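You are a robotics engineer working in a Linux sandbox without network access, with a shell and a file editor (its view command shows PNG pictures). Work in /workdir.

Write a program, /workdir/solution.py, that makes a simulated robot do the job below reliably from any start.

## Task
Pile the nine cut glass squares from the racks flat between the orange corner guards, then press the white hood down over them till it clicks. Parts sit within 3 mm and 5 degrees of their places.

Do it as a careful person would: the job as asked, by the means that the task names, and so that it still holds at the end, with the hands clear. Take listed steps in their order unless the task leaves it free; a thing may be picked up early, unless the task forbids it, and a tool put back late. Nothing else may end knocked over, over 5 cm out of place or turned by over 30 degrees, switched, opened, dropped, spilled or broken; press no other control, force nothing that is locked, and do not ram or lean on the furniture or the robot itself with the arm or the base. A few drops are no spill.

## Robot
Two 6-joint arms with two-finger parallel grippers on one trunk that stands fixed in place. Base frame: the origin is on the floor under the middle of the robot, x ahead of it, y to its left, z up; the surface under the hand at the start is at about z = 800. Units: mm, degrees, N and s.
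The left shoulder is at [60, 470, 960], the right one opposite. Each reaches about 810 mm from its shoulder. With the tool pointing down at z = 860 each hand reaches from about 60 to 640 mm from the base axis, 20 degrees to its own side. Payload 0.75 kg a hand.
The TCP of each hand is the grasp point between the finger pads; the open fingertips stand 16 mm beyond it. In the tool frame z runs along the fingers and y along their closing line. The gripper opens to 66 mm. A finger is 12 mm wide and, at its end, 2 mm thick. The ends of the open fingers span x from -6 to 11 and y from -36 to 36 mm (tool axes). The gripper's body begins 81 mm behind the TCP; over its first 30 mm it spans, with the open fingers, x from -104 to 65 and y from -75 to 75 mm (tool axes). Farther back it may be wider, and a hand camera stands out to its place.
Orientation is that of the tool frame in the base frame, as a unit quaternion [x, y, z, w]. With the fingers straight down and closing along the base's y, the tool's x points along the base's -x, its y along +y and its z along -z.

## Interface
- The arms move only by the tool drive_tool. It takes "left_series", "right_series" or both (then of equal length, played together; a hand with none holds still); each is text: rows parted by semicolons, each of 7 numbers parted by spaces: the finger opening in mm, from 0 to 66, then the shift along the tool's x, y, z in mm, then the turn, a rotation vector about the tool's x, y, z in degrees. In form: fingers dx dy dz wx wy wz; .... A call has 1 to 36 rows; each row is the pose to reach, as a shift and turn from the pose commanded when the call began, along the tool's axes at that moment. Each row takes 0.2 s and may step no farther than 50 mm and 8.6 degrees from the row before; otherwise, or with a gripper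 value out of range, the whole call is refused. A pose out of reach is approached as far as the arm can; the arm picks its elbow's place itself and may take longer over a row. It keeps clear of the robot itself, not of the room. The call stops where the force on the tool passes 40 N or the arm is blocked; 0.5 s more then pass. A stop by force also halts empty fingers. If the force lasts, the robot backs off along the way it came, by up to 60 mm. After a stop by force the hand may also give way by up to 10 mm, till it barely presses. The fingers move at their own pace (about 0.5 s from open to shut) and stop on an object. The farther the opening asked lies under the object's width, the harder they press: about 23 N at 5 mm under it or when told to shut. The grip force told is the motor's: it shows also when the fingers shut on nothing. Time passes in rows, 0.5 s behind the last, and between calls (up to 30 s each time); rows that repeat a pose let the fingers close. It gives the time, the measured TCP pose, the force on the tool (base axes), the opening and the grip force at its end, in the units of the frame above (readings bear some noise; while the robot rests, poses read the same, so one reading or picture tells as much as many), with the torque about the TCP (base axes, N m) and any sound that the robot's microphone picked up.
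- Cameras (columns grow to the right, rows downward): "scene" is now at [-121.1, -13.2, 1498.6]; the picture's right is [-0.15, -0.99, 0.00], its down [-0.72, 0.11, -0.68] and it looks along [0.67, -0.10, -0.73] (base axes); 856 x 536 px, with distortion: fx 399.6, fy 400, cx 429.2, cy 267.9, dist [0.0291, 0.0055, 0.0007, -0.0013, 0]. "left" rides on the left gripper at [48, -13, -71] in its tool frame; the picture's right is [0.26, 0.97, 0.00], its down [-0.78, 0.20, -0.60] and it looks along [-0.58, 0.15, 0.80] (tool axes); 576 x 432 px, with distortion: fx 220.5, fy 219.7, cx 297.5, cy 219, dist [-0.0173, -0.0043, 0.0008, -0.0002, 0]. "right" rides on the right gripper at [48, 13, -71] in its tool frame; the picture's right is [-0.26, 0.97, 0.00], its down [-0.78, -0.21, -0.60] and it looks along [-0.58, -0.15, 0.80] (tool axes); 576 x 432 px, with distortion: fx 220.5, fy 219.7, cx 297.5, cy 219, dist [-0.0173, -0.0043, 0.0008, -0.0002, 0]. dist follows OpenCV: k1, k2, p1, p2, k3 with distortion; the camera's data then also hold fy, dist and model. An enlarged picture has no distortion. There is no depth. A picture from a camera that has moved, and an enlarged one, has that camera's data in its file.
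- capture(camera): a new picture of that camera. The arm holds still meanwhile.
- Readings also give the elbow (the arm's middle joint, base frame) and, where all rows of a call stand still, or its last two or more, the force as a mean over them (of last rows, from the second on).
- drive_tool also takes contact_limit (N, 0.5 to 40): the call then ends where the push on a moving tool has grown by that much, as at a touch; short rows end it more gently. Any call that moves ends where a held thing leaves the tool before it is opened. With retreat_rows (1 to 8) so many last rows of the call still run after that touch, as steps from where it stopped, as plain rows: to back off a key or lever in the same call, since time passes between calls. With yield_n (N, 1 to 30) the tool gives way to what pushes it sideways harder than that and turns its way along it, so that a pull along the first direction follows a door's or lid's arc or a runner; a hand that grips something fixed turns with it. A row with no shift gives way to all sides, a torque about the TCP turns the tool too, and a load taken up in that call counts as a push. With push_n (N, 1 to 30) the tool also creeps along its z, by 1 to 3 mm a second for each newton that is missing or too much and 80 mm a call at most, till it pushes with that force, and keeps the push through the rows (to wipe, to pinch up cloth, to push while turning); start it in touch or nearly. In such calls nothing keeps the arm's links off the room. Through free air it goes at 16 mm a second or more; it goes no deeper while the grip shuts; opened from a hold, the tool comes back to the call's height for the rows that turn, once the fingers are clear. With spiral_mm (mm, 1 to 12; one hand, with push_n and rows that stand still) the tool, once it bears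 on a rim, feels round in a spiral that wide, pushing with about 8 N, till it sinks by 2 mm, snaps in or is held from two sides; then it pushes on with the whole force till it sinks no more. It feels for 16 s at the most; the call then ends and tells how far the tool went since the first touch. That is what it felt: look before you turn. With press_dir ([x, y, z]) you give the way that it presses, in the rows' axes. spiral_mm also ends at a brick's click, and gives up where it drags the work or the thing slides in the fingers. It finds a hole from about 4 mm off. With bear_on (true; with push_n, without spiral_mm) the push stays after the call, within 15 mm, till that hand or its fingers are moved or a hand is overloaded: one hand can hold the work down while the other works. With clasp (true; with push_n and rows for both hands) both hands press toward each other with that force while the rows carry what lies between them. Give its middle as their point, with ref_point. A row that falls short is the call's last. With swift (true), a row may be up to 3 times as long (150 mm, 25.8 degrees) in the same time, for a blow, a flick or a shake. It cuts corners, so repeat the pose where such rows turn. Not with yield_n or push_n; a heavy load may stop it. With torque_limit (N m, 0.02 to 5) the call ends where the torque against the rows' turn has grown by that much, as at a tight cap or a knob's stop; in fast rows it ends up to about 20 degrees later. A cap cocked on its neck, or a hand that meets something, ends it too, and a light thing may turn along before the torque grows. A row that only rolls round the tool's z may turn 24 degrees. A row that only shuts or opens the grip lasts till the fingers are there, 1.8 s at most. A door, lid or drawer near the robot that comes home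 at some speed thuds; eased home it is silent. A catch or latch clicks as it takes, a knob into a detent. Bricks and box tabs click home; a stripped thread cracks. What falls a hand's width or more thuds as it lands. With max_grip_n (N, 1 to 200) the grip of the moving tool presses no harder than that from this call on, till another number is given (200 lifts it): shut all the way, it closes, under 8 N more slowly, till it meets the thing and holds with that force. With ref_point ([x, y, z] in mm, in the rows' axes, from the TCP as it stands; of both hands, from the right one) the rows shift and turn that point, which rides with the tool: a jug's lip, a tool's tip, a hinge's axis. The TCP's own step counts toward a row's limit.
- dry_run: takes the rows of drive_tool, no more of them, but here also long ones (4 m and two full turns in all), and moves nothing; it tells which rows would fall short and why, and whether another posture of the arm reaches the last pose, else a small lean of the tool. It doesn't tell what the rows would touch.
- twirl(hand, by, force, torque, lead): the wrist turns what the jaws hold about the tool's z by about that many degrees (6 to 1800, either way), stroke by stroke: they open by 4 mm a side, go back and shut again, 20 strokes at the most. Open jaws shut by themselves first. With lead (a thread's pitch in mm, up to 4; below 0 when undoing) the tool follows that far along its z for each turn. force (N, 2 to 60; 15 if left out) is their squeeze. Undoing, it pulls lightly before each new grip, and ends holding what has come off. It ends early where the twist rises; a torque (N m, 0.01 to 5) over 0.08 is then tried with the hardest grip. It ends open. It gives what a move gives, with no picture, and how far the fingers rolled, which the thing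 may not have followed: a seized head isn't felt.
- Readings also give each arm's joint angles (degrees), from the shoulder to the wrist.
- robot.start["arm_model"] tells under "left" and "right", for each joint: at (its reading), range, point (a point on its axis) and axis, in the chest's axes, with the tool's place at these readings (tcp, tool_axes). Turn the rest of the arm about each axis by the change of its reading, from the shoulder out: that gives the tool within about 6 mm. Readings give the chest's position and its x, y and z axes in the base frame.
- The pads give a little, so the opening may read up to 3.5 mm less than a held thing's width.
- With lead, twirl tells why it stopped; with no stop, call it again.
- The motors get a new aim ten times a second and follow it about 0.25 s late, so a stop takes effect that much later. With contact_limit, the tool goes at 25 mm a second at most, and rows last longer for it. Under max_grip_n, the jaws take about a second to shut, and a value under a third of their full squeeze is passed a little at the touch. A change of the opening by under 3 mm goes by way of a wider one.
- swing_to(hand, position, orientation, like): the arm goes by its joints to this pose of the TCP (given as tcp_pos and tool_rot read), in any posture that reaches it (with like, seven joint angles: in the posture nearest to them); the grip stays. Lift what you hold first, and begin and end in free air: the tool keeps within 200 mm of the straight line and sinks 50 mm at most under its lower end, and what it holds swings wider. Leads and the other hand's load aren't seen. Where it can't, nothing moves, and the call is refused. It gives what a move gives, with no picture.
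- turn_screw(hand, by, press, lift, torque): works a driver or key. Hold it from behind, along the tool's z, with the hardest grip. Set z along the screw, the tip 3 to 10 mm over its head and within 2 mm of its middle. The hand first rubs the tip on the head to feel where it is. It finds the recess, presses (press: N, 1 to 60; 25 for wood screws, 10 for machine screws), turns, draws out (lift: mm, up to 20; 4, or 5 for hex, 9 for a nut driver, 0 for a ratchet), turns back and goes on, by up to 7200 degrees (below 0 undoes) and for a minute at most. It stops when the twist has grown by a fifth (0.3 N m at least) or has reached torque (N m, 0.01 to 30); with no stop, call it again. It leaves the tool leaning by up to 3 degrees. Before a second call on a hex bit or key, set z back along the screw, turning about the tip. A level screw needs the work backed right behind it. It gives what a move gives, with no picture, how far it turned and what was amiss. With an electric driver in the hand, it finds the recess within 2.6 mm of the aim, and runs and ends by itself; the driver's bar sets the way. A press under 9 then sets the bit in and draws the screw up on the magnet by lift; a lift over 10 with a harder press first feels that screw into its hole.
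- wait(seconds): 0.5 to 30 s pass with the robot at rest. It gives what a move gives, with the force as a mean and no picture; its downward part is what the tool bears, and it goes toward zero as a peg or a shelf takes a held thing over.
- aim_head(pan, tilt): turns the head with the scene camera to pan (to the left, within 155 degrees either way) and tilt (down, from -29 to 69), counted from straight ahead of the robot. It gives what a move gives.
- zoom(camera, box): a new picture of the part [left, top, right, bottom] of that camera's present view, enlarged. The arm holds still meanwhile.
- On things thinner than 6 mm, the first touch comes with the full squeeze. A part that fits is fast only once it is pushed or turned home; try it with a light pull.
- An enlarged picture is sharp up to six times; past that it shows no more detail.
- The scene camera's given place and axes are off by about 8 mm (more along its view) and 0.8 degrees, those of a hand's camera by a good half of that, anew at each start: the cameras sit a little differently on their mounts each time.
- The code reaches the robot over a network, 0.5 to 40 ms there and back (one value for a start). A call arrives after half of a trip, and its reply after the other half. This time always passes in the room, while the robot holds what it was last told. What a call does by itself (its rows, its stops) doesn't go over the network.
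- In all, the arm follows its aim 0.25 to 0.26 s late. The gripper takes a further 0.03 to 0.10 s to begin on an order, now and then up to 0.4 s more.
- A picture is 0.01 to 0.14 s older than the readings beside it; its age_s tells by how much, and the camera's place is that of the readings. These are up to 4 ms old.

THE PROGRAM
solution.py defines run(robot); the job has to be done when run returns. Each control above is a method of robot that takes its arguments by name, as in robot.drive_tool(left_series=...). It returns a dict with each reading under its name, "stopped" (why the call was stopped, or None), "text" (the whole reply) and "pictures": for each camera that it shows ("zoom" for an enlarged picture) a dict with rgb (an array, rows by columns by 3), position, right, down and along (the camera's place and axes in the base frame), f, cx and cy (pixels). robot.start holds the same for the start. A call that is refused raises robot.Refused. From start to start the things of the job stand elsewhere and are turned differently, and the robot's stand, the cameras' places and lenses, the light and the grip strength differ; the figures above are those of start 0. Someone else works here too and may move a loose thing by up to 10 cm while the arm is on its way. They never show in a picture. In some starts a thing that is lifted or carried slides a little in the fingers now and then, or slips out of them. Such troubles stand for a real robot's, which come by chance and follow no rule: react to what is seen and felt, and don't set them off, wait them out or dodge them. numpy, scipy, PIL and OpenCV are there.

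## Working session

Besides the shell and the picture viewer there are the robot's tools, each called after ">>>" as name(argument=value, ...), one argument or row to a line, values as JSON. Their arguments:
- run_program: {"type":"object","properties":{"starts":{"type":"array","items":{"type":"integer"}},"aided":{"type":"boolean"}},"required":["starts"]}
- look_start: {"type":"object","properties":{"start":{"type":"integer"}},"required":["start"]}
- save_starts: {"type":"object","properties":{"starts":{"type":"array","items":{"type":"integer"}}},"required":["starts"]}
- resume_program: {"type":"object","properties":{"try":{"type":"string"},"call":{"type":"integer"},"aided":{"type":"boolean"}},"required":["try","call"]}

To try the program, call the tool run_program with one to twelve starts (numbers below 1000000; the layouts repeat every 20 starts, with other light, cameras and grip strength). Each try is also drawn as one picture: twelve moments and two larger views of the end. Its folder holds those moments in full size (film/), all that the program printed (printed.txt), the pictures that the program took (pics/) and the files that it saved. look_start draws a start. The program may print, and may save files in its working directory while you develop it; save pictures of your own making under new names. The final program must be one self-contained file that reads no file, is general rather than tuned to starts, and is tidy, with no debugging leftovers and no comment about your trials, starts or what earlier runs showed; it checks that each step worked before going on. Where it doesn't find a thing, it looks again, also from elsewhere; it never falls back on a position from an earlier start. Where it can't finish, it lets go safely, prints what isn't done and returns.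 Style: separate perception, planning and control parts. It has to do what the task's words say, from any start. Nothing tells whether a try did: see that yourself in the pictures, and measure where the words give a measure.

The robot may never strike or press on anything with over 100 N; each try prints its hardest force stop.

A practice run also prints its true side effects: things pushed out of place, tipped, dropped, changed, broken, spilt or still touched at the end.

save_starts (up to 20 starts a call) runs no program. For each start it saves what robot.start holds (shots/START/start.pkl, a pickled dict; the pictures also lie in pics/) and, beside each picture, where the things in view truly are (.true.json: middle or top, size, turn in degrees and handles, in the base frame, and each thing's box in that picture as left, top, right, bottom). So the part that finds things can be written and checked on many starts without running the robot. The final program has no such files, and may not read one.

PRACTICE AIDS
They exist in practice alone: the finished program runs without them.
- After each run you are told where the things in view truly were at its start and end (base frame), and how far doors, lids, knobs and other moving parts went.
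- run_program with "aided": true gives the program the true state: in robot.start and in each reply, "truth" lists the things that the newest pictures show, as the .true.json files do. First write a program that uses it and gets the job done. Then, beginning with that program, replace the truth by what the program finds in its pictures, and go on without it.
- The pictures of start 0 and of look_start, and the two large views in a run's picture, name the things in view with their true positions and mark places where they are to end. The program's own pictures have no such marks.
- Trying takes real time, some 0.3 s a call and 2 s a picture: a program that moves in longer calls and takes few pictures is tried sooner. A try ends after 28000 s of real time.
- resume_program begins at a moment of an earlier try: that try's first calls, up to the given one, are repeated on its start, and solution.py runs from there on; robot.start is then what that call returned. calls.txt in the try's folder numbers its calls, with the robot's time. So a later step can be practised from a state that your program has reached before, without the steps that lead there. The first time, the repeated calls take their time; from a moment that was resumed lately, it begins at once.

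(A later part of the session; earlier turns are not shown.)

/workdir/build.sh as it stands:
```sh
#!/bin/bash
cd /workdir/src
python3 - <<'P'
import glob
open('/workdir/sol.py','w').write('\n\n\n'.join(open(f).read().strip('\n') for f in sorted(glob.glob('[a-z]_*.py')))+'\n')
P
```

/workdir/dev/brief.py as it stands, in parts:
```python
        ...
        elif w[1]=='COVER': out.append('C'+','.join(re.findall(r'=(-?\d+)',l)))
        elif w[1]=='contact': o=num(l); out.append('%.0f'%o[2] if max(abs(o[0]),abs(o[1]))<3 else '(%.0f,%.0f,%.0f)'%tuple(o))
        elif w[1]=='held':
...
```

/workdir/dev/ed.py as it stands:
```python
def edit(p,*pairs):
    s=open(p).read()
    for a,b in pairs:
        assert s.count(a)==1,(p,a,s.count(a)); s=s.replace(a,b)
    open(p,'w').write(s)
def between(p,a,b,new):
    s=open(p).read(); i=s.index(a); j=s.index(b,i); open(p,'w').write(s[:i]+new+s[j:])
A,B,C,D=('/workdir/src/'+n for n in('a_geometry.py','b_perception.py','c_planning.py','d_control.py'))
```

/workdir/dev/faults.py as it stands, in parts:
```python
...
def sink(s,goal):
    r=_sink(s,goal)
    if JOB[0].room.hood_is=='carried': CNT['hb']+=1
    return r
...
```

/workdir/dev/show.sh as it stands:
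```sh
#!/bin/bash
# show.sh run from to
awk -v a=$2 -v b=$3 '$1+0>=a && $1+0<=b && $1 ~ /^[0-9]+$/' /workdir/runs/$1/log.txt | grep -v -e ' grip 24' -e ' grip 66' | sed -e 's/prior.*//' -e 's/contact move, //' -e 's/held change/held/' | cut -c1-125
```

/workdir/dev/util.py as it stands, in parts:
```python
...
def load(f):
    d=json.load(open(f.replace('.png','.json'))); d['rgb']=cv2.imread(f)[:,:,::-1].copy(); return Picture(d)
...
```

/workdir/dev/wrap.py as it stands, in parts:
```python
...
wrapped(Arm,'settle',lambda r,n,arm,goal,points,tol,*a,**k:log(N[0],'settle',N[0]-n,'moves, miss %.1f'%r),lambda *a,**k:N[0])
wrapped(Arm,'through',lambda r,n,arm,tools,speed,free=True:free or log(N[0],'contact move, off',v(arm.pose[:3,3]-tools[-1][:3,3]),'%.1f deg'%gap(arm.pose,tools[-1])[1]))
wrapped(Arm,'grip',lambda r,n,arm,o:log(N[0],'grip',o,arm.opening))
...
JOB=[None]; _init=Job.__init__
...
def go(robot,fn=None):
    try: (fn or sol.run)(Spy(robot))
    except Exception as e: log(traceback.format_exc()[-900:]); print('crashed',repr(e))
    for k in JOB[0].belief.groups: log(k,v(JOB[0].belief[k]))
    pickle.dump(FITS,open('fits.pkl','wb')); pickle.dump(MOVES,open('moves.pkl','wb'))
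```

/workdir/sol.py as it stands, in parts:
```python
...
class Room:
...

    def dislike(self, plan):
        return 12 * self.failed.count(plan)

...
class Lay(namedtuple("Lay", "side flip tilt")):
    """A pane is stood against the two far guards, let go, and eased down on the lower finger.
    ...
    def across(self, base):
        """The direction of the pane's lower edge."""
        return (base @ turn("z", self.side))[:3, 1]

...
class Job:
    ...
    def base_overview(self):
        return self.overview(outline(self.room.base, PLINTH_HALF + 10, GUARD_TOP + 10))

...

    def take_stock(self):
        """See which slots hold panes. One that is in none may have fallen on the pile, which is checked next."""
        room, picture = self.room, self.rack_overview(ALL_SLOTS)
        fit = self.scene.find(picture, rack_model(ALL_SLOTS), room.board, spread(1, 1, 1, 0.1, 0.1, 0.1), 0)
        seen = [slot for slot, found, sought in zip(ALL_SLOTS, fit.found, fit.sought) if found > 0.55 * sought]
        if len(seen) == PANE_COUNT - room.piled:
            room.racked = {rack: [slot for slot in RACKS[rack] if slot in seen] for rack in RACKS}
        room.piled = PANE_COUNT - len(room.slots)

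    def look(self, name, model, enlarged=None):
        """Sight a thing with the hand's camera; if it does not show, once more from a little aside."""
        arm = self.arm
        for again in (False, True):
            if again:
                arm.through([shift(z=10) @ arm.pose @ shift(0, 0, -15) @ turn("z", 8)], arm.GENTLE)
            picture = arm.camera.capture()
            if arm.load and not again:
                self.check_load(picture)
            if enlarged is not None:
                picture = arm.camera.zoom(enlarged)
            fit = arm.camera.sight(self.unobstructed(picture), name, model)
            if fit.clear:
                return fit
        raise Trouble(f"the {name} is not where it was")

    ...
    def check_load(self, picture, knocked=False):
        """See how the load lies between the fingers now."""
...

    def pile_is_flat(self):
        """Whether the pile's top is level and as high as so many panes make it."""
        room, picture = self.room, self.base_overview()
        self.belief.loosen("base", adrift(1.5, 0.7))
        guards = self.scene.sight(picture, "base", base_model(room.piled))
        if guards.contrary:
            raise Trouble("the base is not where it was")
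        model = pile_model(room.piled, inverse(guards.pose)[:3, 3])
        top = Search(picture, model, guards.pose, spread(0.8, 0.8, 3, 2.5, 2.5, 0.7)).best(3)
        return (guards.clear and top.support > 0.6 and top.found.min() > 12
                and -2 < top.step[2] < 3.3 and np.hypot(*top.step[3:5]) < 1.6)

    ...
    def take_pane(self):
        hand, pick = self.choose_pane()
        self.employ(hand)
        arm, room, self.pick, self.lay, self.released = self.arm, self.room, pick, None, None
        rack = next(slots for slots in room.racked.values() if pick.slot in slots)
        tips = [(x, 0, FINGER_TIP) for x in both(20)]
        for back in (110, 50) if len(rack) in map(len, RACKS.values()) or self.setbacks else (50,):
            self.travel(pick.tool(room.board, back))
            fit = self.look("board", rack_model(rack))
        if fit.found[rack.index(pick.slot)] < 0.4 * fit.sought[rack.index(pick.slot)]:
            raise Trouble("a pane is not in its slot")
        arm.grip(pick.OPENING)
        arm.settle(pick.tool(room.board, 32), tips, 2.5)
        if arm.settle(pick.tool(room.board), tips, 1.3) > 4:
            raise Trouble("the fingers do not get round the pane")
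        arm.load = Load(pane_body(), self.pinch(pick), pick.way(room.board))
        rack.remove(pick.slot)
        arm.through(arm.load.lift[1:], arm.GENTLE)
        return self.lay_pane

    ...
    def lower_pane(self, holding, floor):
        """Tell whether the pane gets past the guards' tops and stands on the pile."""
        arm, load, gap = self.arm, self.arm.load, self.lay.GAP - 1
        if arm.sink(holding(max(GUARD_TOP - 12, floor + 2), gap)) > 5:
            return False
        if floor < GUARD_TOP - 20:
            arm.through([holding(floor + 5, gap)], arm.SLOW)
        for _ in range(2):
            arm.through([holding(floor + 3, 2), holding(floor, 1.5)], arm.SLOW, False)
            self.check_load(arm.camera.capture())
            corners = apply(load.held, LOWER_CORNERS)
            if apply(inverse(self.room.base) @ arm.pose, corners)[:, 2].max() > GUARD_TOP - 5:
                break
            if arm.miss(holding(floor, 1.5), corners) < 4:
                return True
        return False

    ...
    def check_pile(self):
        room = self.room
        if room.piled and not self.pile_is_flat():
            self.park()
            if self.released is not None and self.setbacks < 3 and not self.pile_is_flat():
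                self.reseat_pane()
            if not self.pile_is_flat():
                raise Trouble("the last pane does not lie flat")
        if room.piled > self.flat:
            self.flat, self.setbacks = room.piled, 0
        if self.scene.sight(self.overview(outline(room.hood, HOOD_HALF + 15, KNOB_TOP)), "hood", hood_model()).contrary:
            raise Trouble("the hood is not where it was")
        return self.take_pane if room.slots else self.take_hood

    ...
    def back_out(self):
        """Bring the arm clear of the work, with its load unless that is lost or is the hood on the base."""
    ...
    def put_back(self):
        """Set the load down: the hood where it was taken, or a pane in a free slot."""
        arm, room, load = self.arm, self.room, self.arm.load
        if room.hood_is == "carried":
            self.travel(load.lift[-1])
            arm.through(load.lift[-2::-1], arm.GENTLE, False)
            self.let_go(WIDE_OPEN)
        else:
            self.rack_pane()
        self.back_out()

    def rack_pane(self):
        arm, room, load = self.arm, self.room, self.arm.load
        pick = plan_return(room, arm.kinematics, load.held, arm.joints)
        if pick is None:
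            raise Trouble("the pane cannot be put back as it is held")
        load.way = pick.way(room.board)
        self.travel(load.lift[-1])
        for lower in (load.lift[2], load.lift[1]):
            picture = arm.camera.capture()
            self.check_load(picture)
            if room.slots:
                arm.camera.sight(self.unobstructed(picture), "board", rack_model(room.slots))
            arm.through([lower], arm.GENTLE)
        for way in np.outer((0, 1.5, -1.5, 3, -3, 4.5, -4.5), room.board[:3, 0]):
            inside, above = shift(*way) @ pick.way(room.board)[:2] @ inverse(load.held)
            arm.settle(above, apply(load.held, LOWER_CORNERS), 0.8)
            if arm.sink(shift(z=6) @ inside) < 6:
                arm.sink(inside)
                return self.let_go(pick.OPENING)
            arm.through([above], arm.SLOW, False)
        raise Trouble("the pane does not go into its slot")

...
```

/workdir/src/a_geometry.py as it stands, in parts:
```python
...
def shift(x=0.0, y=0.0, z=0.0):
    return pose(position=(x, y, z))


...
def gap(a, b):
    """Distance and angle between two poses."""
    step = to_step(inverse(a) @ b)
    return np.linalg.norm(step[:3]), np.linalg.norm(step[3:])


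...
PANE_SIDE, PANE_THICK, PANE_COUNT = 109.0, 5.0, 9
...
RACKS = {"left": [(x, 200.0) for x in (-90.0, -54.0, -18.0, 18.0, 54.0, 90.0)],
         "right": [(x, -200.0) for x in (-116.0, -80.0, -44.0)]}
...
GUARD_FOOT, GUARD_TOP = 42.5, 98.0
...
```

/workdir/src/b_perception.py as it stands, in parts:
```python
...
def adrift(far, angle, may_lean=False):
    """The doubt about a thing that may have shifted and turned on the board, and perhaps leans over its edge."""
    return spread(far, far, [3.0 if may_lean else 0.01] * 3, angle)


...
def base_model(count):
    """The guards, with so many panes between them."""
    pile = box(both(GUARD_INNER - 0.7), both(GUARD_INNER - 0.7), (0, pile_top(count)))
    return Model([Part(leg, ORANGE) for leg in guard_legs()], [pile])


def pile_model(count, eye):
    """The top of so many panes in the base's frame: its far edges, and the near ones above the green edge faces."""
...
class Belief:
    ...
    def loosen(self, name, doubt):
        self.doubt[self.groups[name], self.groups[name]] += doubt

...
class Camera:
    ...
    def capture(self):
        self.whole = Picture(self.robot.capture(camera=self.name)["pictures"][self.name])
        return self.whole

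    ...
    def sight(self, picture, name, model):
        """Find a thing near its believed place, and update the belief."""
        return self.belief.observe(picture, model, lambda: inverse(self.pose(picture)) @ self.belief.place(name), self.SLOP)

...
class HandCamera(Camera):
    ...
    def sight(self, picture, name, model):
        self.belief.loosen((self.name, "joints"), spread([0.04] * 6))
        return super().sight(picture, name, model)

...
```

```bash
cd /workdir; ls runs/032_start49 | head -80; ls runs/032_start49/pics | sed -n 1,200p | tr '\n' ' '; sed -n 30,58p runs/032_start49/calls.txt | cut -c1-160; cat mont.py
```

```text
calls.txt
film
film.png
fits.pkl
log.txt
moves.pkl
o005_finger.jpg
o010_finger.jpg
o013_rack.jpg
o014_base.jpg
o015_hood.jpg
o017_rack.jpg
o019_rack.jpg
o023_pane.jpg
o025_pane.jpg
o028_pane.jpg
o029_base.jpg
o034_base.jpg
o034_pane.jpg
o038_pane.jpg
o043_rack.jpg
o044_base.jpg
o045_hood.jpg
o047_pane.jpg
o048_base.jpg
o052_base.jpg
o052_pane.jpg
o056_pane.jpg
o060_pane.jpg
o060_rack.jpg
o062_pane.jpg
o062_rack.jpg
o073_rack.jpg
o074_base.jpg
o075_hood.jpg
o076_rack.jpg
o077_base.jpg
o077_pile.jpg
o078_base.jpg
o078_pile.jpg
o082_rack.jpg
o083_base.jpg
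o084_hood.jpg
o085_rack.jpg
o086_base.jpg
o086_pile.jpg
o087_base.jpg
o087_pile.jpg
o091_rack.jpg
o092_base.jpg
o093_hood.jpg
o094_rack.jpg
o095_base.jpg
o095_pile.jpg
o096_base.jpg
o096_pile.jpg
o100_rack.jpg
o101_base.jpg
o102_hood.jpg
o103_rack.jpg
o104_base.jpg
o104_pile.jpg
o105_base.jpg
o105_pile.jpg
o109_rack.jpg
o110_base.jpg
o111_hood.jpg
o112_rack.jpg
o113_base.jpg
o113_pile.jpg
o114_base.jpg
o114_pile.jpg
pics
printed.txt
solution.py
state_015_take_pane.pkl
state_026_lay_pane.pkl
state_045_lay_pane.pkl
state_076_check_pile.pkl
state_085_check_pile.pkl
000_left.json 000_left.png 000_right.json 000_right.png 000_scene.json 000_scene.png 003_left.json 003_left.png 005_left.json 005_left.png 009_right.json 009_right.png 011_right.json 011_right.png 014_scene.json 014_scene.png 015_zoom.json 015_zoom.png 016_zoom.json 016_zoom.png 018_zoom.json 018_zoom.png 022_left.json 022_left.png 024_left.json 024_left.png 029_left.json 029_left.png 032_left.json 032_left.png 036_left.json 036_left.png 037_zoom.json 037_zoom.png 043_left.json 043_left.png 049_left.json 049_left.png 054_scene.json 054_scene.png 055_zoom.json 055_zoom.png 056_zoom.json 056_zoom.png 057_zoom.json 057_zoom.png 060_left.json 060_left.png 061_zoom.json 061_zoom.png 066_left.json 066_left.png 071_left.json 071_left.png 076_left.json 076_left.png 079_left.json 079_left.png 091_scene.json 091_scene.png 092_zoom.json 092_zoom.png 093_zoom.json 093_zoom.png 094_zoom.json 094_zoom.png 095_zoom.json 095_zoom.png 096_zoom.json 096_zoom.png 098_zoom.json 098_zoom.png 101_scene.json 101_scene.png 102_zoom.json 102_zoom.png 103_zoom.json 103_zoom.png 104_zoom.json 104_zoom.png 105_zoom.json 105_zoom.png 106_zoom.json 106_zoom.png 107_zoom.json 107_zoom.png 111_scene.json 111_scene.png 112_zoom.json 112_zoom.png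 113_zoom.json 113_zoom.png 114_zoom.json 114_zoom.png 115_zoom.json 115_zoom.png 116_zoom.json 116_zoom.png 117_zoom.json 117_zoom.png 121_scene.json 121_scene.png 122_zoom.json 122_zoom.png 123_zoom.json 123_zoom.png 124_zoom.json 124_zoom.png 125_zoom.json 125_zoom.png 126_zoom.json 126_zoom.png 127_zoom.json 127_zoom.png 131_scene.json 131_scene.png 132_zoom.json 132_zoom.png 133_zoom.json 133_zoom.png 134_zoom.json 134_zoom.png 135_zoom.json 135_zoom.png 136_zoom.json 136_zoom.png 137_zoom.json 137_zoom.png 30 94.2 s drive_tool
31 95.9 s drive_tool
32 97.5 s drive_tool
33 99.0 s drive_tool
34 99.0 s capture
35 102.4 s drive_tool
36 105.6 s drive_tool
37 107.9 s drive_tool
38 108.0 s capture
39 112.2 s drive_tool
40 117.6 s drive_tool
41 118.6 s aim_head
42 118.7 s capture
43 118.8 s zoom
44 119.1 s zoom
45 123.3 s zoom
46 133.2 s drive_tool
47 133.2 s capture
48 134.5 s zoom
49 138.6 s drive_tool
50 140.1 s drive_tool
51 141.8 s drive_tool
52 141.8 s capture
53 147.1 s drive_tool
54 150.4 s drive_tool
55 152.5 s drive_tool
56 152.6 s capture
57 157.2 s drive_tool
58 162.8 s drive_tool
import sys,cv2,numpy as np
def mont(files,out,cols=2,scale=1.0):
    ims=[cv2.imread(f) if isinstance(f,str) else f for f in files]
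    h=max(i.shape[0] for i in ims);w=max(i.shape[1] for i in ims)
    ims=[cv2.copyMakeBorder(i,0,h-i.shape[0],0,w-i.shape[1],cv2.BORDER_CONSTANT) for i in ims]
    while len(ims)%cols: ims.append(np.zeros_like(ims[0]))
    M=np.vstack([np.hstack(ims[i:i+cols]) for i in range(0,len(ims),cols)])
    if scale!=1: M=cv2.resize(M,None,fx=scale,fy=scale,interpolation=cv2.INTER_AREA)
    cv2.imwrite(out,M)
if __name__=='__main__': mont(sys.argv[4:],sys.argv[1],int(sys.argv[2]),float(sys.argv[3]))
```

```bash
cd /workdir; r=runs/032_start49; python3 mont.py pics/m.png 2 1.2 $r/pics/043_left.png $r/pics/049_left.png $r/o038_pane.jpg $r/pics/060_left.png
```

```text
(no output)
```

View /workdir/pics/m.png

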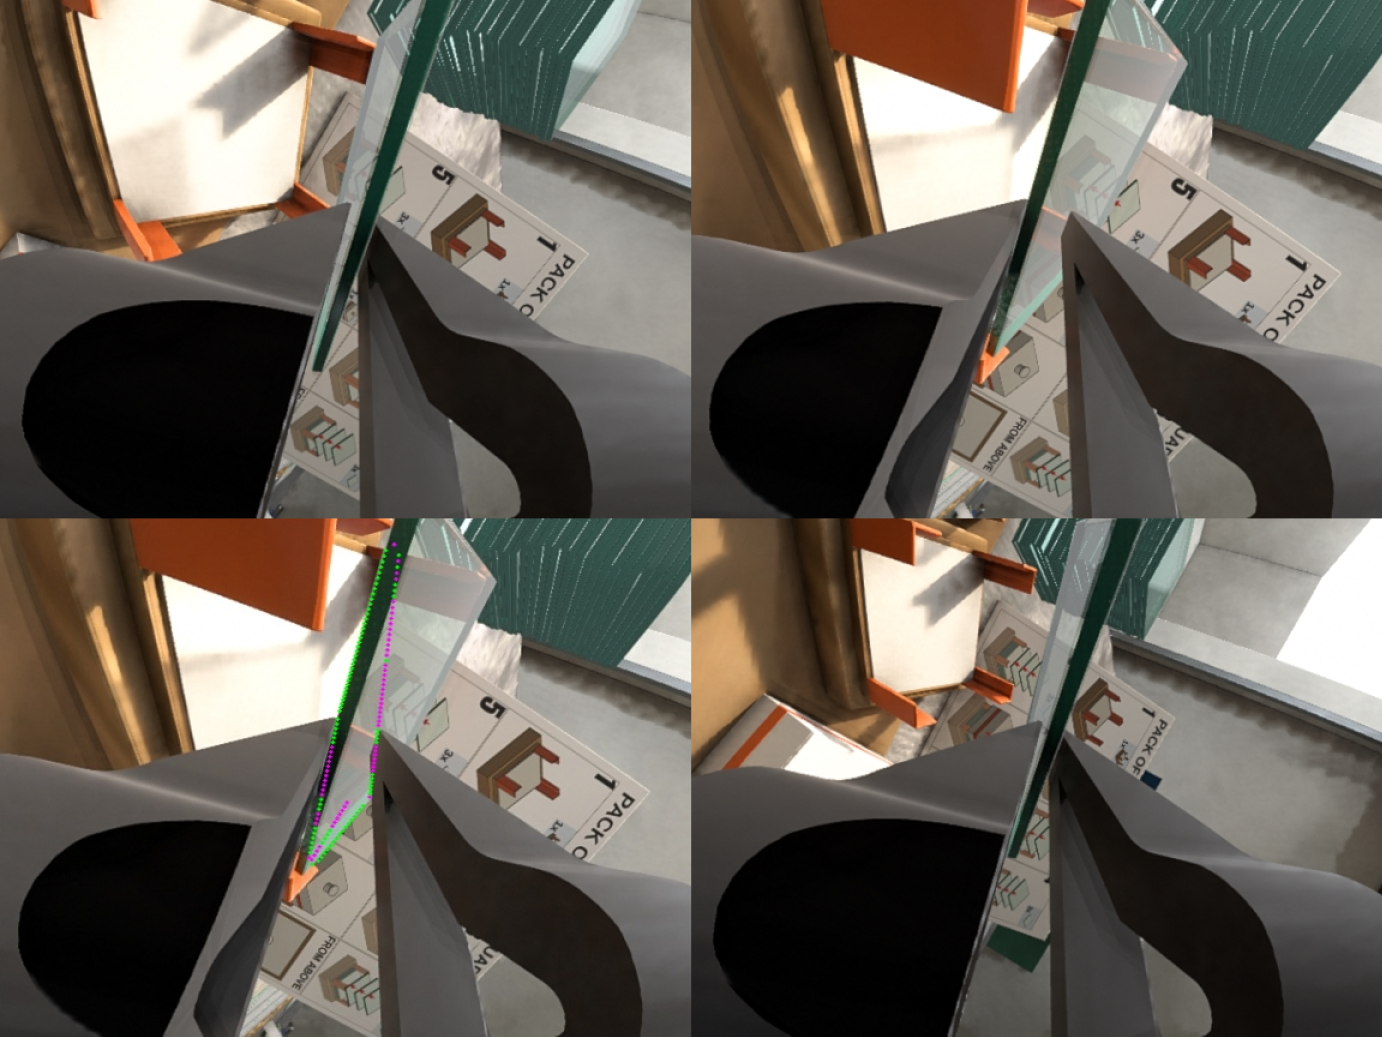

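```bash
cd /workdir; cat runs/032_start49/pics/049_left.json | head -50 | tr -d '\n '; echo; cat runs/032_start49/printed.txt | head -30; python3 - <<'P'
import pickle,numpy as np
np.set_printoptions(precision=1,suppress=True)
M=pickle.load(open('/workdir/runs/032_start49/moves.pkl','rb'))
for m in M:
    if 30<=m['n']<=57: print(m['n'],m['force'],m['end']-m['goal'])
P
```

```text
{"position":[479.0,175.1,977.2],"right":[0.5177,0.4892,0.7019],"down":[0.0853,-0.8458,0.5266],"along":[0.8513,-0.2127,-0.4797],"f":220.5,"cx":297.5,"cy":219.0,"fy":219.7,"dist":[-0.0173,-0.0043,0.0008,-0.0002,0],"model":"radial","age_s":0.028}
38 Setback: the load does not show between the fingers.
56 Setback: the load does not show between the fingers.
78 Setback: the last pane does not lie flat.
87 Setback: the last pane does not lie flat.
96 Setback: the last pane does not lie flat.
105 Setback: the last pane does not lie flat.
114 Setback: the last pane does not lie flat.
115 Not done: 0 of the 9 panes were seen to lie flat on the pile, and the hood is not known to be pressed home.
30 [1.9, -2.2, -1.1] [ 0.   0.2 -0.4  0.5  0.4 -0.1]
31 [3.5, -4.9, -1.5] [ 0.  -0.1 -0.3  0.6  0.2 -0.4]
32 [-2.1, 2.4, -4.2] [ 0.  -0.2  0.6  0.2 -0.4  0.1]
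33 [1.0, -0.6, -2.2] [ 0.  -0.  -0.   0.2  0.1 -0.3]
35 [3.2, -3.6, 2.4] [ 0.3 -0.2 -0.1 -0.7 -0.  -0.5]
36 [-6.4, 0.7, 5.7] [ 0.6 -1.  -0.4 -1.2  0.1 -1. ]
37 [-0.1, -4.9, 4.4] [ 0.5 -0.5 -0.1 -0.5 -0.2 -1. ]
39 [-1.0, 1.3, -2.1] [-0.  -0.1  0.1  0.6 -0.   0. ]
40 [0.4, 0.0, -0.7] [-0.3 -0.  -0.1 -0.   0.2  0.3]
46 [3.3, -7.7, -0.4] [-0.   0.3 -0.1  0.3 -0.2  0.2]
49 [-3.0, 3.0, -3.0] [-0.2 -0.   0.3  0.3 -0.1 -0. ]
50 [-3.4, 5.3, -3.8] [-0.   0.2 -0.   0.1  0.1  0.2]
51 [1.9, -2.2, -1.4] [-0.1  0.1 -0.1  0.1 -0.2  0. ]
53 [0.1, 0.2, 0.2] [ 0.1 -0.4  0.2 -0.6 -0.1 -0.2]
54 [-1.3, -1.7, 2.5] [ 0.5 -0.5 -0.3 -0.7  0.2 -0.9]
55 [-6.5, 2.0, 2.0] [ 0.8 -0.5  0.3 -0.1 -0.  -0.1]
57 [-1.0, 1.1, -1.9] [-0.1 -0.1 -0.2  0.5 -0.   0.2]
```

```bash
cd /workdir; python3 dev/brief.py 032_start54; python3 dev/brief.py 026_start49 026_start58 026_start42
```

```text
== 032_start54

15 #0 l -90,200,0,0,0 L270,0,60 32:base[-6, -4] 10 -0 9 -3 2 2 4 5 2 pile(1.0,0.99/146)
65 #1 l -54,200,0,-15,0 L0,0,60 9 -3 0 2 4 5 1 pile(1.7,0.99/148)
105 #2 l -18,200,180,0,0 <118 Setback: INJECTED lay.> <124 Setback: INJECTED lay.> -0 0 2 pile(1.6,0.99/148)
145 #2 l -18,200,0,0,0 L270,0,52 -1 1 4 5 3 pile(-0.2,0.98/150)
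181 #3 l 18,200,180,0,0 <192 INJECTED slip> L270,180,52 199:pane?0.27/124 199:pane?0.35/114 199:pane?0.35/109 <199 Setback: the load does not show between the fingers.> 0 pile(-0.2,0.99/150)
211 #3 l 18,200,0,0,0 L270,0,52 0 1 3 5 1 pile(0.4,0.99/152)
245 #4 l 54,200,0,-15,0 <255 INJECTED base moved> L0,0,60 258:base?0.03/253 261:base?0.01/222 <261 Setback: the base is not where it was.> L270,180,60 0 2 3 5 1 pile(1.0,0.99/155)
285 #5 l 90,200,0,-15,70 L270,180,60 0 2 3 5 -1 <318 INJECTED hood moved> pile(1.0,0.99/157) 320:hood?0.08/455 <320 Setback: the hood is not where it was.> 328:rack?0.48/650 pile(1.0,0.99/157)
330 #6 r -116,-200,180,0,0 L0,180,60 2 2 3 5 1 pile(1.3,0.99/160)
362 #7 r -80,-200,180,0,0 <372 Setback: INJECTED lay.> <378 Setback: INJECTED lay.> (5,-0,14) 1 (6,-0,13) 1 1 0 0 407:rack?0.36/650 pile(1.3,0.99/160)
409 #7 r -80,-200,180,0,70 L0,180,60 -0 0 3 4 1 pile(1.2,0.99/162)
437 #8 r -44,-200,180,0,0 L0,180,60 6 454:HELD[1, 0, 8, 0, -5, 0] 1 456:HELD[-1, 0, -6, 1, 3, 0] 6 461:HELD[0, 0, 0, 1, -4, 0] -0 463:HELD[0, 0, 0, -1, 4, 0] 1 -0 -1 (-3,2,3) (-3,2,4) 2 pile(0.8,0.99/164) C C270,0,0 <491 Setback: INJECTED hood.> 2 <496 Setback: INJECTED hood.> 2 1 3 506:hood?0.45/433 511:rack?0.14/649 pile(0.8,0.98/164) C C285,0,0 7 6 7 <533 drive_tool heard snap> 10 0 -0 <538 Done: the panes lie flat between the guards and the hood has >
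== 026_start49

9 #0 l -90,200,0,0,0 L0,0,45 -1 2 3 5 0 pile(0.7,0.91/117)
38 #1 l -54,200,0,-15,0 L0,0,60 -1 2 2 4 0 pile(0.5,0.97/117)
68 #2 l -18,200,0,-15,0 L0,0,60 84:HELD[0, 0, 6, 0, 0, 0] 0 1 3 2 3 1 pile(0.6,0.97/119)
101 #3 l 18,200,0,-15,0 L0,0,60 0 2 2 4 1 pile(0.7,0.98/121)
132 #4 l 54,200,0,-15,70 L0,0,60 148:HELD[-2, 0, 5, 0, 0, 0] -1 1 3 2 4 2 pile(0.3,0.98/123)
166 #5 l -116,-200,0,-30,70 L270,180,66 9 0 9 -3 8 -1 8 -3 6 (-1,-4,16) 201:pane?0.65/168 201:HELD[-2, 1, 4, 2, -9, 1] (-1,-4,10) 203:pane?0.62/157 203:pane?0.63/151 203:HELD[-1, 0, 0, 2, -7, 1] (-2,-6,10) 205:HELD[0, 0, -1, -1, -11, 0] (-2,-4,10) <206 Setback: the pane does not stand on the pile.> -5 <207 Setback: there is no free way for the left arm.> 6 <208 Setback: there is no free way for the left arm.> <208 Setback: there is no free way for the left arm.> <208 Setback: there is no free way for the left arm.> <208 Setback: there is no free way for the left arm.> <208 Setback: there is no free way for the left arm.> <208 The left hand may not be clear: there is no free way for the > <208 Not done: 4 of the 9 panes are not known to lie flat on the p>
== 026_start58

9 #0 r -116,-200,180,-15,0 L0,180,45 1 3 4 5 2 pile(0.9,1.00/111)
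39 #1 r -80,-200,180,-15,0 L0,180,45 1 2 4 5 -0 pile(0.9,0.99/111)
66 #2 r -44,-200,180,-15,0 L0,180,45 -1 2 3 5 1 pile(0.9,0.98/111)
93 #3 l -90,200,0,0,0 L0,0,26 108:base[-2, -5] -0 1 1 2 pile(-0.3,1.00/111)
129 #4 l -54,200,0,0,70 L0,0,26 -1 1 1 2 pile(-0.5,0.99/113)
156 #5 l -18,200,0,-15,70 L0,0,32 -1 3 1 0 pile(0.8,0.97/113)
184 #6 l 18,200,0,-15,70 L0,0,32 -2 0 2 -0 pile(-0.4,0.91/113)
212 #7 l 54,200,0,-15,70 L0,0,32 -1 1 1 2 pile(0.5,0.83/114)
237 #8 l 90,200,0,-30,70 L0,0,45 1 0 0 2 3 2 pile(0.5,0.91/115) C C15,-60,0 2 1 <289 drive_tool heard snap> 4 0 -1 <294 Done: the panes lie flat between the guards and the hood has >
== 026_start42

9 #0 l -90,200,0,0,0 L0,0,38 -3 2 4 5 0 pile(0.8,0.98/119)
41 #1 l -54,200,0,0,0 L0,0,38 -2 -0 3 4 2 pile(-0.8,0.98/120)
72 #2 l -18,200,0,0,70 L0,0,38 1 3 3 4 3 pile(-1.0,0.99/120)
104 #3 r -116,-200,180,-15,0 L0,180,60 0 2 5 6 3 pile(0.8,0.98/122)
135 #4 r -80,-200,180,0,0 L90,180,66 1 0 3 5 0 pile(1.2,0.94/124)
162 #5 r -44,-200,180,0,0 L90,180,60 -1 0 4 5 1 pile(1.3,0.94/126)
194 #6 l 18,200,180,15,70 L0,0,32 -2 -3 2 4 2 pile(-1.5,0.98/127)
227 #7 l 54,200,180,15,70 L0,0,32 1 -0 2 4 -0 pile(-1.4,0.96/129)
255 #8 l 90,200,0,-30,70 L0,0,52 -1 0 -6 (-3,-2,2) 2 -6 pile(0.4,0.97/131) C C345,-15,90 2 2 <304 drive_tool heard snap> 4 -0 -2 <309 Done: the panes lie flat between the guards and the hood has >
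```

```bash
cd /workdir; r=runs/032_start49; python3 mont.py pics/m.png 2 0.9 $r/o013_rack.jpg $r/o076_rack.jpg $r/pics/095_zoom.png $r/o073_rack.jpg; dev/show.sh 032_start49 76 78; cat dev/util.py
```

```text
76 rack [0.1 -0.1 0.2 -0.0 0.0 -0.0] sup 0.81/650 z2 0 
76 stock 1 [(-54.0, 200.0), (-18.0, 200.0), (18.0, 200.0), (54.0, 200.0), (90.0, 200.0), (-116.0, -200.0), (-80.0, -200.0), (
77 base [0.2 0.0 -0.6 0.1 0.3 0.1] sup 0.93/282 z2 1 
77 pile [-0.2 -0.2 -2.1 -0.3 1.6 -0.3] sup 0.60/117 z2 1 
78 base [0.1 -0.0 -0.4 0.1 0.3 0.0] sup 0.93/282 z2 1 
78 pile [-0.2 -0.2 -2.0 -0.3 1.6 -0.3] sup 0.62/117 z2 1 
78 SAID Setback: the last pane does not lie flat.
import sys,json,pickle,glob,time,os
sys.path.insert(0,'/workdir')
import sol
from sol import *
def heading(m): return np.degrees(np.arctan2(m[1,0],m[0,0]))
from mont import mont
np.set_printoptions(precision=2,suppress=True,linewidth=170)
def load(f):
    d=json.load(open(f.replace('.png','.json'))); d['rgb']=cv2.imread(f)[:,:,::-1].copy(); return Picture(d)
def start(s): return pickle.load(open(f'/workdir/shots/{s}/start.pkl','rb'))
def layout(s):
    T={}
    for c in ['scene','left','right']:
        for t in json.load(open(f'/workdir/shots/{s%20}/pics/000_{c}.true.json'))['things']: T[(t['name'],tuple(t['centre']))]=t
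    return list(T.values())
def tpose(s,name):
    t=[t for t in layout(s) if name in t['name']][0]
    return shift(*t['centre'][:2],809)@turn('z',t['yaw'])
def draw(S,fit,scale=1,im=None):
    S.last=None; S.refine(fit.step,(2.5,))
    if im is None:
        im=S.picture.rgb[:,:,::-1].astype(np.uint8).copy(); im[S.picture.clear==0]=(im[S.picture.clear==0]*.6+np.array([60,0,0])).astype(np.uint8)
        im=cv2.resize(im,None,fx=scale,fy=scale,interpolation=cv2.INTER_CUBIC)
    if S.last:
        e,at,n,off,ag,w=S.last
        for p,a in zip(at,ag): cv2.circle(im,tuple(np.rint(((p+.5)*scale-.5)*8).astype(int)),8,(0,255,0) if a else (255,0,255),-1,cv2.LINE_AA,3)
    return im
MOUNT={h:pose(Rotation.from_matrix(np.array([[g*.2588,.9659,0],[-.78,g*.205,-.6],[-.58,g*.15,.8]]).T).as_matrix(),[48,-g*13,-71]) for h,g in(('left',1),('right',-1))}
MOUNT={'left':from_step([48.1,-12.8,-71,-31.2,-23.97,72.42]),'right':from_step([48.1,12.8,-71,-25.7,-33.36,100.79])}
_m={}
def mount(s,h):
    if (s,h) not in _m:
        f=Search(Picture(start(s)['pictures'][h]),finger_model(66),inverse(MOUNT[h]),spread(4,3,5,.4,.4,.4)).best(4); _m[s,h]=inverse(f.pose)
    return _m[s,h]
def tune(items,names,steps,rounds=3):
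    # items: list of (Search, fit, model factory)
    def cost():
        c=0
        for it in items:
            S,f,mk=it; S.model=mk(); g=S.refine(f.step,(3,2.5)); e,at,n,off,ag,w=S.last
            c+=np.mean(np.minimum(off**2,1.5**2))
        return c/len(items)
    def get(n): return eval('sol.'+n)
    def put(n,v):
        if '[' in n:
            b=n.split('[')[0]; L=list(getattr(sol,b)); L[int(n[-2])]=v; setattr(sol,b,tuple(L))
        else: setattr(sol,n,v)
    for r in range(rounds):
        for n,st in zip(names,steps):
            v=get(n); xs=np.array([-2,-1,0,1,2])*st; cs=[]
            for x in xs: put(n,v+x); cs.append(cost())
            a,b,c=np.polyfit(xs,cs,2); put(n,v+(np.clip(-b/2/a,xs[0],xs[-1]) if a>0 else xs[np.argmin(cs)]))
        for it in items: it[0].model=it[2](); it[1]=it[0].refine(it[1].step)
        print({n:round(float(get(n)),2) for n in names},round(cost(),3),np.array([it[1].support for it in items]))
def troom(s):
    b=tpose(s,'board')@turn('z',90); P=np.array([t['centre'][:2] for t in layout(s) if t['name']=='cut glass square'])
    L=apply(inverse(b),np.c_[P,np.zeros(len(P))])[:,:2]; S=np.array(RACKS['left']+RACKS['right'])
    d=np.mean([l-S[np.argmin(np.linalg.norm(S-l,axis=1))] for l in L],axis=0)
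    B=Belief(); B.put('level',[809],spread(1))
    for n,p in(('board',b@shift(*d)),('base',tpose(s,'base')),('hood',tpose(s,'hood'))): B.put(n,(p[0,3],p[1,3],0,0,0,heading(p)),adrift(1,1))
    return Room(B)
def over(p,model,placed,scale=1,im=None):
    S=Search(p,model,placed,spread([1e-3]*6)); return draw(S,Fit(0,np.zeros(6),0,0,0),scale,im)
def hand(f,s,h,op,cover=True):
    p=load(f); M=mount(s,h); tool=p.pose@inverse(MOUNT[h]); p.pose=tool@M
    if cover:
        for side in(-1,1): p.cover(finger_bodies(side,op),inverse(M))
    return p,tool
```

View /workdir/pics/m.png

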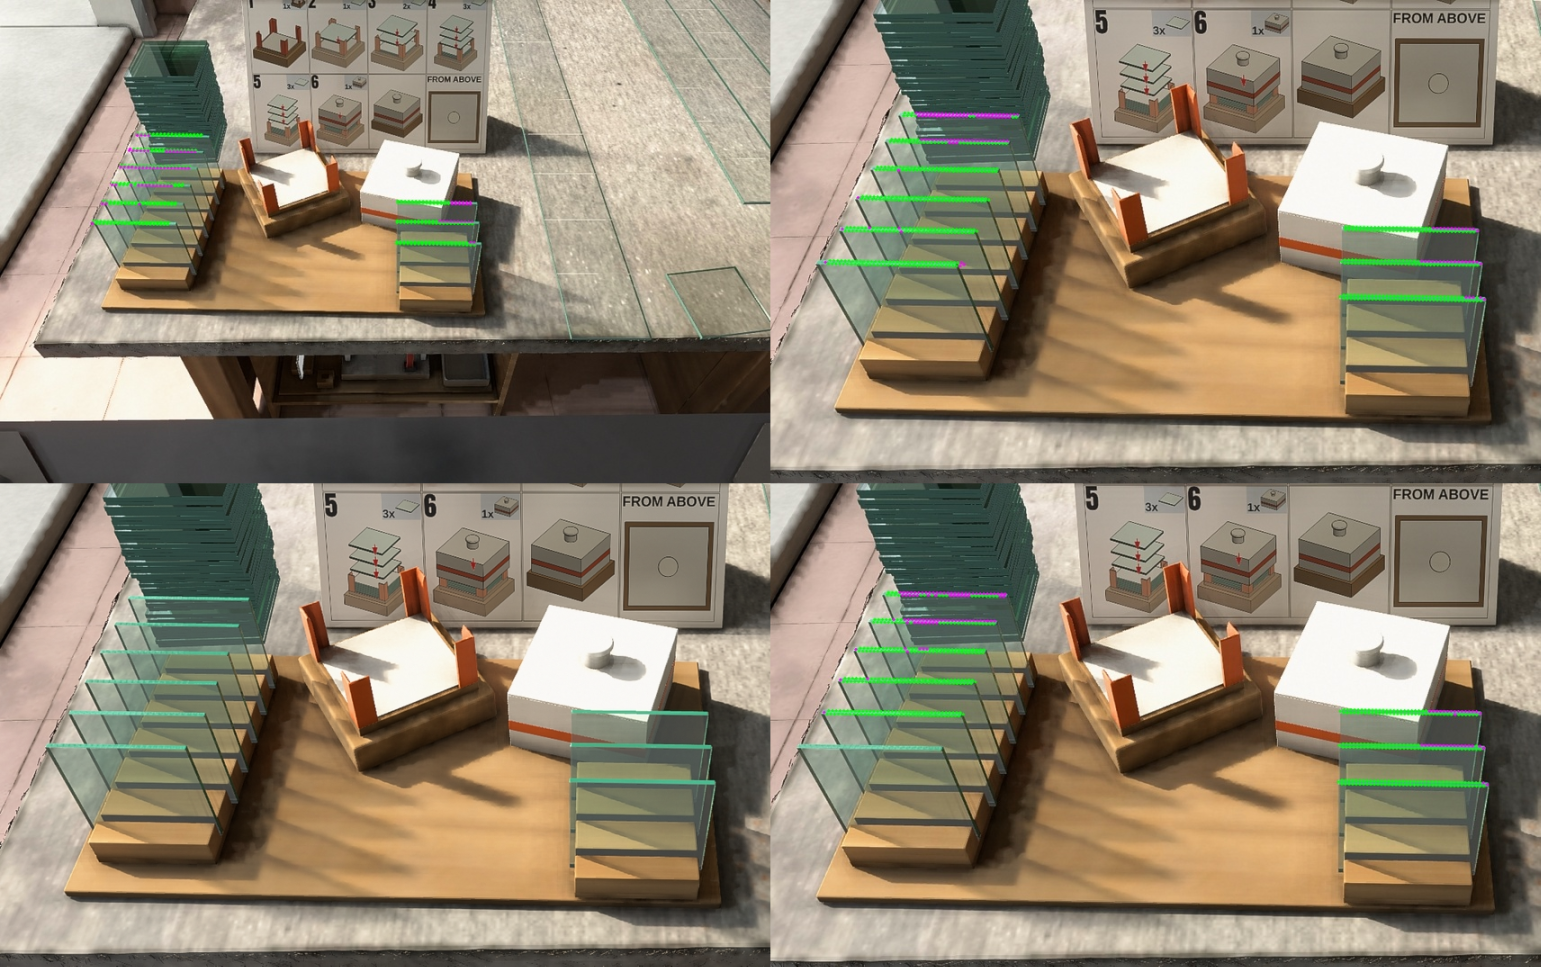

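```bash
cd /workdir; grep -h ' pile \[' runs/02[2-6]_*/log.txt | sed -e 's/.*pile \[//' -e 's/\]//' -e 's/sup //' -e 's#/# #' | awk '{print $3,$4,$5,$7}' | python3 -c "
import sys,numpy as np
a=np.array([[float(x) for x in l.split()] for l in sys.stdin]); print(len(a)); print(np.sort(a[:,3])[:25]); print(np.sort(a[:,0])[:12],np.sort(a[:,0])[-12:]); print(np.sort(np.hypot(a[:,1],a[:,2]))[-14:].round(1))"
cd dev; python3 - <<'P'
from ed import *
between(D,'    def take_stock(self):','    def look(self, name','''    def take_stock(self):
        """A pane that has left the fingers is on the pile if that has grown; if not, it is sought in its slot again."""
        room = self.room
        if room.piled + len(room.slots) < PANE_COUNT:
            if self.pile_is_flat(room.piled + 1):
                room.piled += 1
            else:
                room.restock(self.pick.slot)

''')
edit(D,('''    def pile_is_flat(self):
''','''    def pile_is_flat(self, count):
'''),
('''        room, picture = self.room, self.base_overview()
        self.belief.loosen("base", adrift(1.5, 0.7))
        guards = self.scene.sight(picture, "base", base_model(room.piled))''','''        picture = self.base_overview()
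        self.belief.loosen("base", adrift(1.5, 0.7))
        guards = self.scene.sight(picture, "base", base_model(count))'''),
('pile_model(room.piled, inverse','pile_model(count, inverse'),
('top.support > 0.6 and','top.support > 0.68 and'),
('if room.piled and not self.pile_is_flat():','if room.piled and not self.pile_is_flat(room.piled):'),
('self.setbacks < 3 and not self.pile_is_flat():','self.setbacks < 3 and not self.pile_is_flat(room.piled):'),
('''            if not self.pile_is_flat():
''','''            if not self.pile_is_flat(room.piled):
'''),
('''                arm.sink(inside)
                return self.let_go''','''                arm.sink(inside)
                room.restock(pick.slot)
                return self.let_go'''),
('''        self.back_out()
        if arm.load and self.setbacks % 2 == 0:
            self.put_back()
''','''        self.back_out()
        if arm.load:
            self.check_load(arm.camera.capture(), knocked=True)
            if self.setbacks % 2 == 0:
                self.put_back()
'''),
('''        rack = next(slots for slots in room.racked.values() if pick.slot in slots)
''','''        rack = next(slots for slots in room.racked.values() if pick.slot in slots)
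'''))
edit(C,('''    def dislike(self, plan):''','''    def restock(self, filled):
        self.racked = {rack: [slot for slot in slots if slot in (*self.slots, filled)] for rack, slots in RACKS.items()}

    def dislike(self, plan):'''))
edit('/workdir/dev/wrap.py',("'%.1f deg'%gap(arm.pose,tools[-1])[1]))","'%.1f deg'%gap(arm.pose,tools[-1])[1],'op',arm.opening,arm.reply[arm.hand+'_finger_force']))"))
P
cat > faults2.py <<'P'
import sys; sys.path.insert(0,'/workdir/dev')
from wrap import *
_hold=Lay.holding
def holding(s,base,held,height,gap):
    b=[6,-6,4,-4,5,-5,3,-3,5,0][JOB[0].room.piled] if JOB[0] and JOB[0].arm.load else 0
    return shift(*b*s.across(base))@_hold(s,base,held,height,gap)
Lay.holding=holding
def run(robot): go(robot)
P
cd ..; ./build.sh; grep -n 'rack_overview' src/*.py
```

```text
231
[0.75 0.75 0.77 0.78 0.8  0.83 0.84 0.84 0.84 0.85 0.85 0.86 0.86 0.86
 0.87 0.87 0.88 0.89 0.89 0.9  0.9  0.9  0.91 0.91 0.91]
[-5.1 -5.  -4.8 -4.8 -4.8 -4.5 -4.5 -4.5 -4.5 -4.5 -4.5 -4.4] [1.5 1.5 1.5 1.5 1.5 1.5 1.5 1.6 1.6 1.6 1.6 2.2]
[0.9 0.9 0.9 0.9 0.9 0.9 0.9 1.  1.  1.  1.1 1.4 1.6 1.7]
src/d_control.py:227:    def rack_overview(self, slots):
src/d_control.py:251:            known = not scene.sight(self.rack_overview(room.slots), "board", rack_model(room.slots)).contrary
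```

```bash
cd /workdir/dev; python3 - <<'P'
from ed import *
edit(D,('''        arm, load, gap = self.arm, self.arm.load, self.lay.GAP - 1
        if arm.sink(holding(max(GUARD_TOP - 12, floor + 2), gap)) > 5:
            return False
''','''        arm, load, gap, shut = self.arm, self.arm.load, self.lay.GAP - 1, self.arm.opening
        if arm.sink(holding(max(GUARD_TOP - 12, floor + 2), gap)) > 5 or arm.opening > shut + 1.5:
            return False
'''))
edit('/workdir/dev/brief.py',("out.append('%.0f'%o[2] if max(abs(o[0]),abs(o[1]))<3 else '(%.0f,%.0f,%.0f)'%tuple(o))","op=re.search(r' op (\\S+)',l); op=float(op.group(1)) if op else 0; out.append(('%.0f'%o[2] if max(abs(o[0]),abs(o[1]))<3 else '(%.0f,%.0f,%.0f)'%tuple(o))+('o%.1f'%op if 4.75<op<9.5 else '')+('O%.0f'%op if 10.6<op<22 else ''))"))
P
cd ..; ./build.sh; cp dev/faults2.py solution.py
```

```text
(no output)
```

>>> run_program(
  starts=[49,58],
  aided=true,
)

```text
start 49: the program ran to its end; ended at 724 s after 357 calls; force stops 0; side effects: none; picture: runs/033_start49/film.png
truly, at the start (base frame, mm): square packing base middle [570.0, 162.0, 858.0], turned 26.0 degrees; cut glass square middle [406.0, 339.0, 871.0], turned -92.0 degrees; cut glass square middle [442.0, 338.0, 871.0], turned -92.0 degrees; cut glass square middle [478.0, 337.0, 871.0], turned -92.0 degrees; cut glass square middle [514.0, 336.0, 871.0], turned -92.0 degrees; cut glass square middle [550.0, 334.0, 871.0], turned -92.0 degrees; cut glass square middle [586.0, 333.0, 871.0], turned -92.0 degrees; cut glass square middle [366.0, -60.0, 871.0], turned -92.0 degrees; cut glass square middle [402.0, -61.0, 871.0], turned -92.0 degrees; cut glass square middle [438.0, -62.0, 871.0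], turned -92.0 degrees; white packing hood middle [553.0, -31.0, 855.0], turned 163.0 degrees; single glass square middle [358.0, -467.0, 802.0], turned -83.0 degrees; first square of the left glass strip middle [606.0, -638.0, 802.0], turned -90.0 degrees; first square of the middle glass strip middle [606.0, -748.0, 802.0], turned -90.0 degrees; packing board middle [489.0, 136.0, 818.0], turned -92.0 degrees; first square of the single glass strip middle [352.0, -297.0, 802.0], turned -91.0 degrees
truly, at the end (base frame, mm): square packing base middle [571.0, 161.0, 858.0], turned 27.0 degrees; white packing hood middle [571.0, 161.0, 888.0], turned -153.0 degrees; single glass square middle [358.0, -467.0, 802.0], turned -83.0 degrees; first square of the single glass strip middle [352.0, -297.0, 802.0], turned -91.0 degrees; second square of the single glass strip middle [461.0, -299.0, 802.0], turned -91.0 degrees
357 Done: the panes lie flat between the guards and the hood has clicked home.

start 58: the program ran to its end; ended at 675 s after 342 calls; force stops 0; side effects: none; picture: runs/033_start58/film.png
truly, at the start (base frame, mm): square packing base middle [577.0, -31.0, 858.0], turned -3.0 degrees; cut glass square middle [375.0, 119.0, 871.0], turned -90.0 degrees; cut glass square middle [411.0, 119.0, 871.0], turned -90.0 degrees; cut glass square middle [447.0, 119.0, 871.0], turned -90.0 degrees; cut glass square middle [483.0, 120.0, 871.0], turned -90.0 degrees; cut glass square middle [519.0, 120.0, 871.0], turned -90.0 degrees; cut glass square middle [555.0, 120.0, 871.0], turned -90.0 degrees; cut glass square middle [351.0, -281.0, 871.0], turned -90.0 degrees; cut glass square middle [387.0, -281.0, 871.0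], turned -90.0 degrees; cut glass square middle [423.0, -281.0, 871.0], turned -90.0 degrees; white packing hood middle [556.0, -240.0, 855.0], turned -117.0 degrees; packing board middle [466.0, -81.0, 818.0], turned -90.0 degrees; top square of the stack middle [725.0, 165.0, 973.0], turned -89.0 degrees; stacked glass square middle [724.0, 167.0, 963.0], turned -90.0 degrees; stacked glass square middle [724.0, 166.0, 958.0], turned -90.0 degrees; stacked glass square middle [724.0, 164.0, 953.0], turned -89.0 degrees
truly, at the end (base frame, mm): square packing base middle [578.0, -31.0, 858.0], turned -3.0 degrees; cut glass square middle [578.0, -32.0, 871.0], turned -93.0 degrees; cut glass square middle [578.0, -31.0, 876.0], turned -93.0 degrees; cut glass square middle [577.0, -31.0, 881.0], turned -93.0 degrees; cut glass square middle [579.0, -31.0, 886.0], turned -93.0 degrees; cut glass square middle [577.0, -32.0, 891.0], turned -93.0 degrees; cut glass square middle [580.0, -30.0, 896.0], turned -93.0 degrees; cut glass square middle [579.0, -31.0, 856.0], turned -93.0 degrees; cut glass square middle [579.0, -32.0, 861.0], turned -93.0 degrees; cut glass square middle [579.0, -31.0, 866.0], turned -93.0 degrees; white packing hood middle [578.0, -31.0, 888.0], turned -92.0 degrees; first square of the single glass strip middle [352.0, -497.0, 802.0], turned -91.0 degrees; single glass square middle [358.0, -667.0, 802.0], turned -83.0 degrees; second square of the single glass strip middle [461.0, -499.0, 802.0], turned -91.0 degrees; third square of the single glass strip middle [570.0, -501.0, 802.0], turned -91.0 degrees
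342 Done: the panes lie flat between the guards and the hood has clicked home.
```

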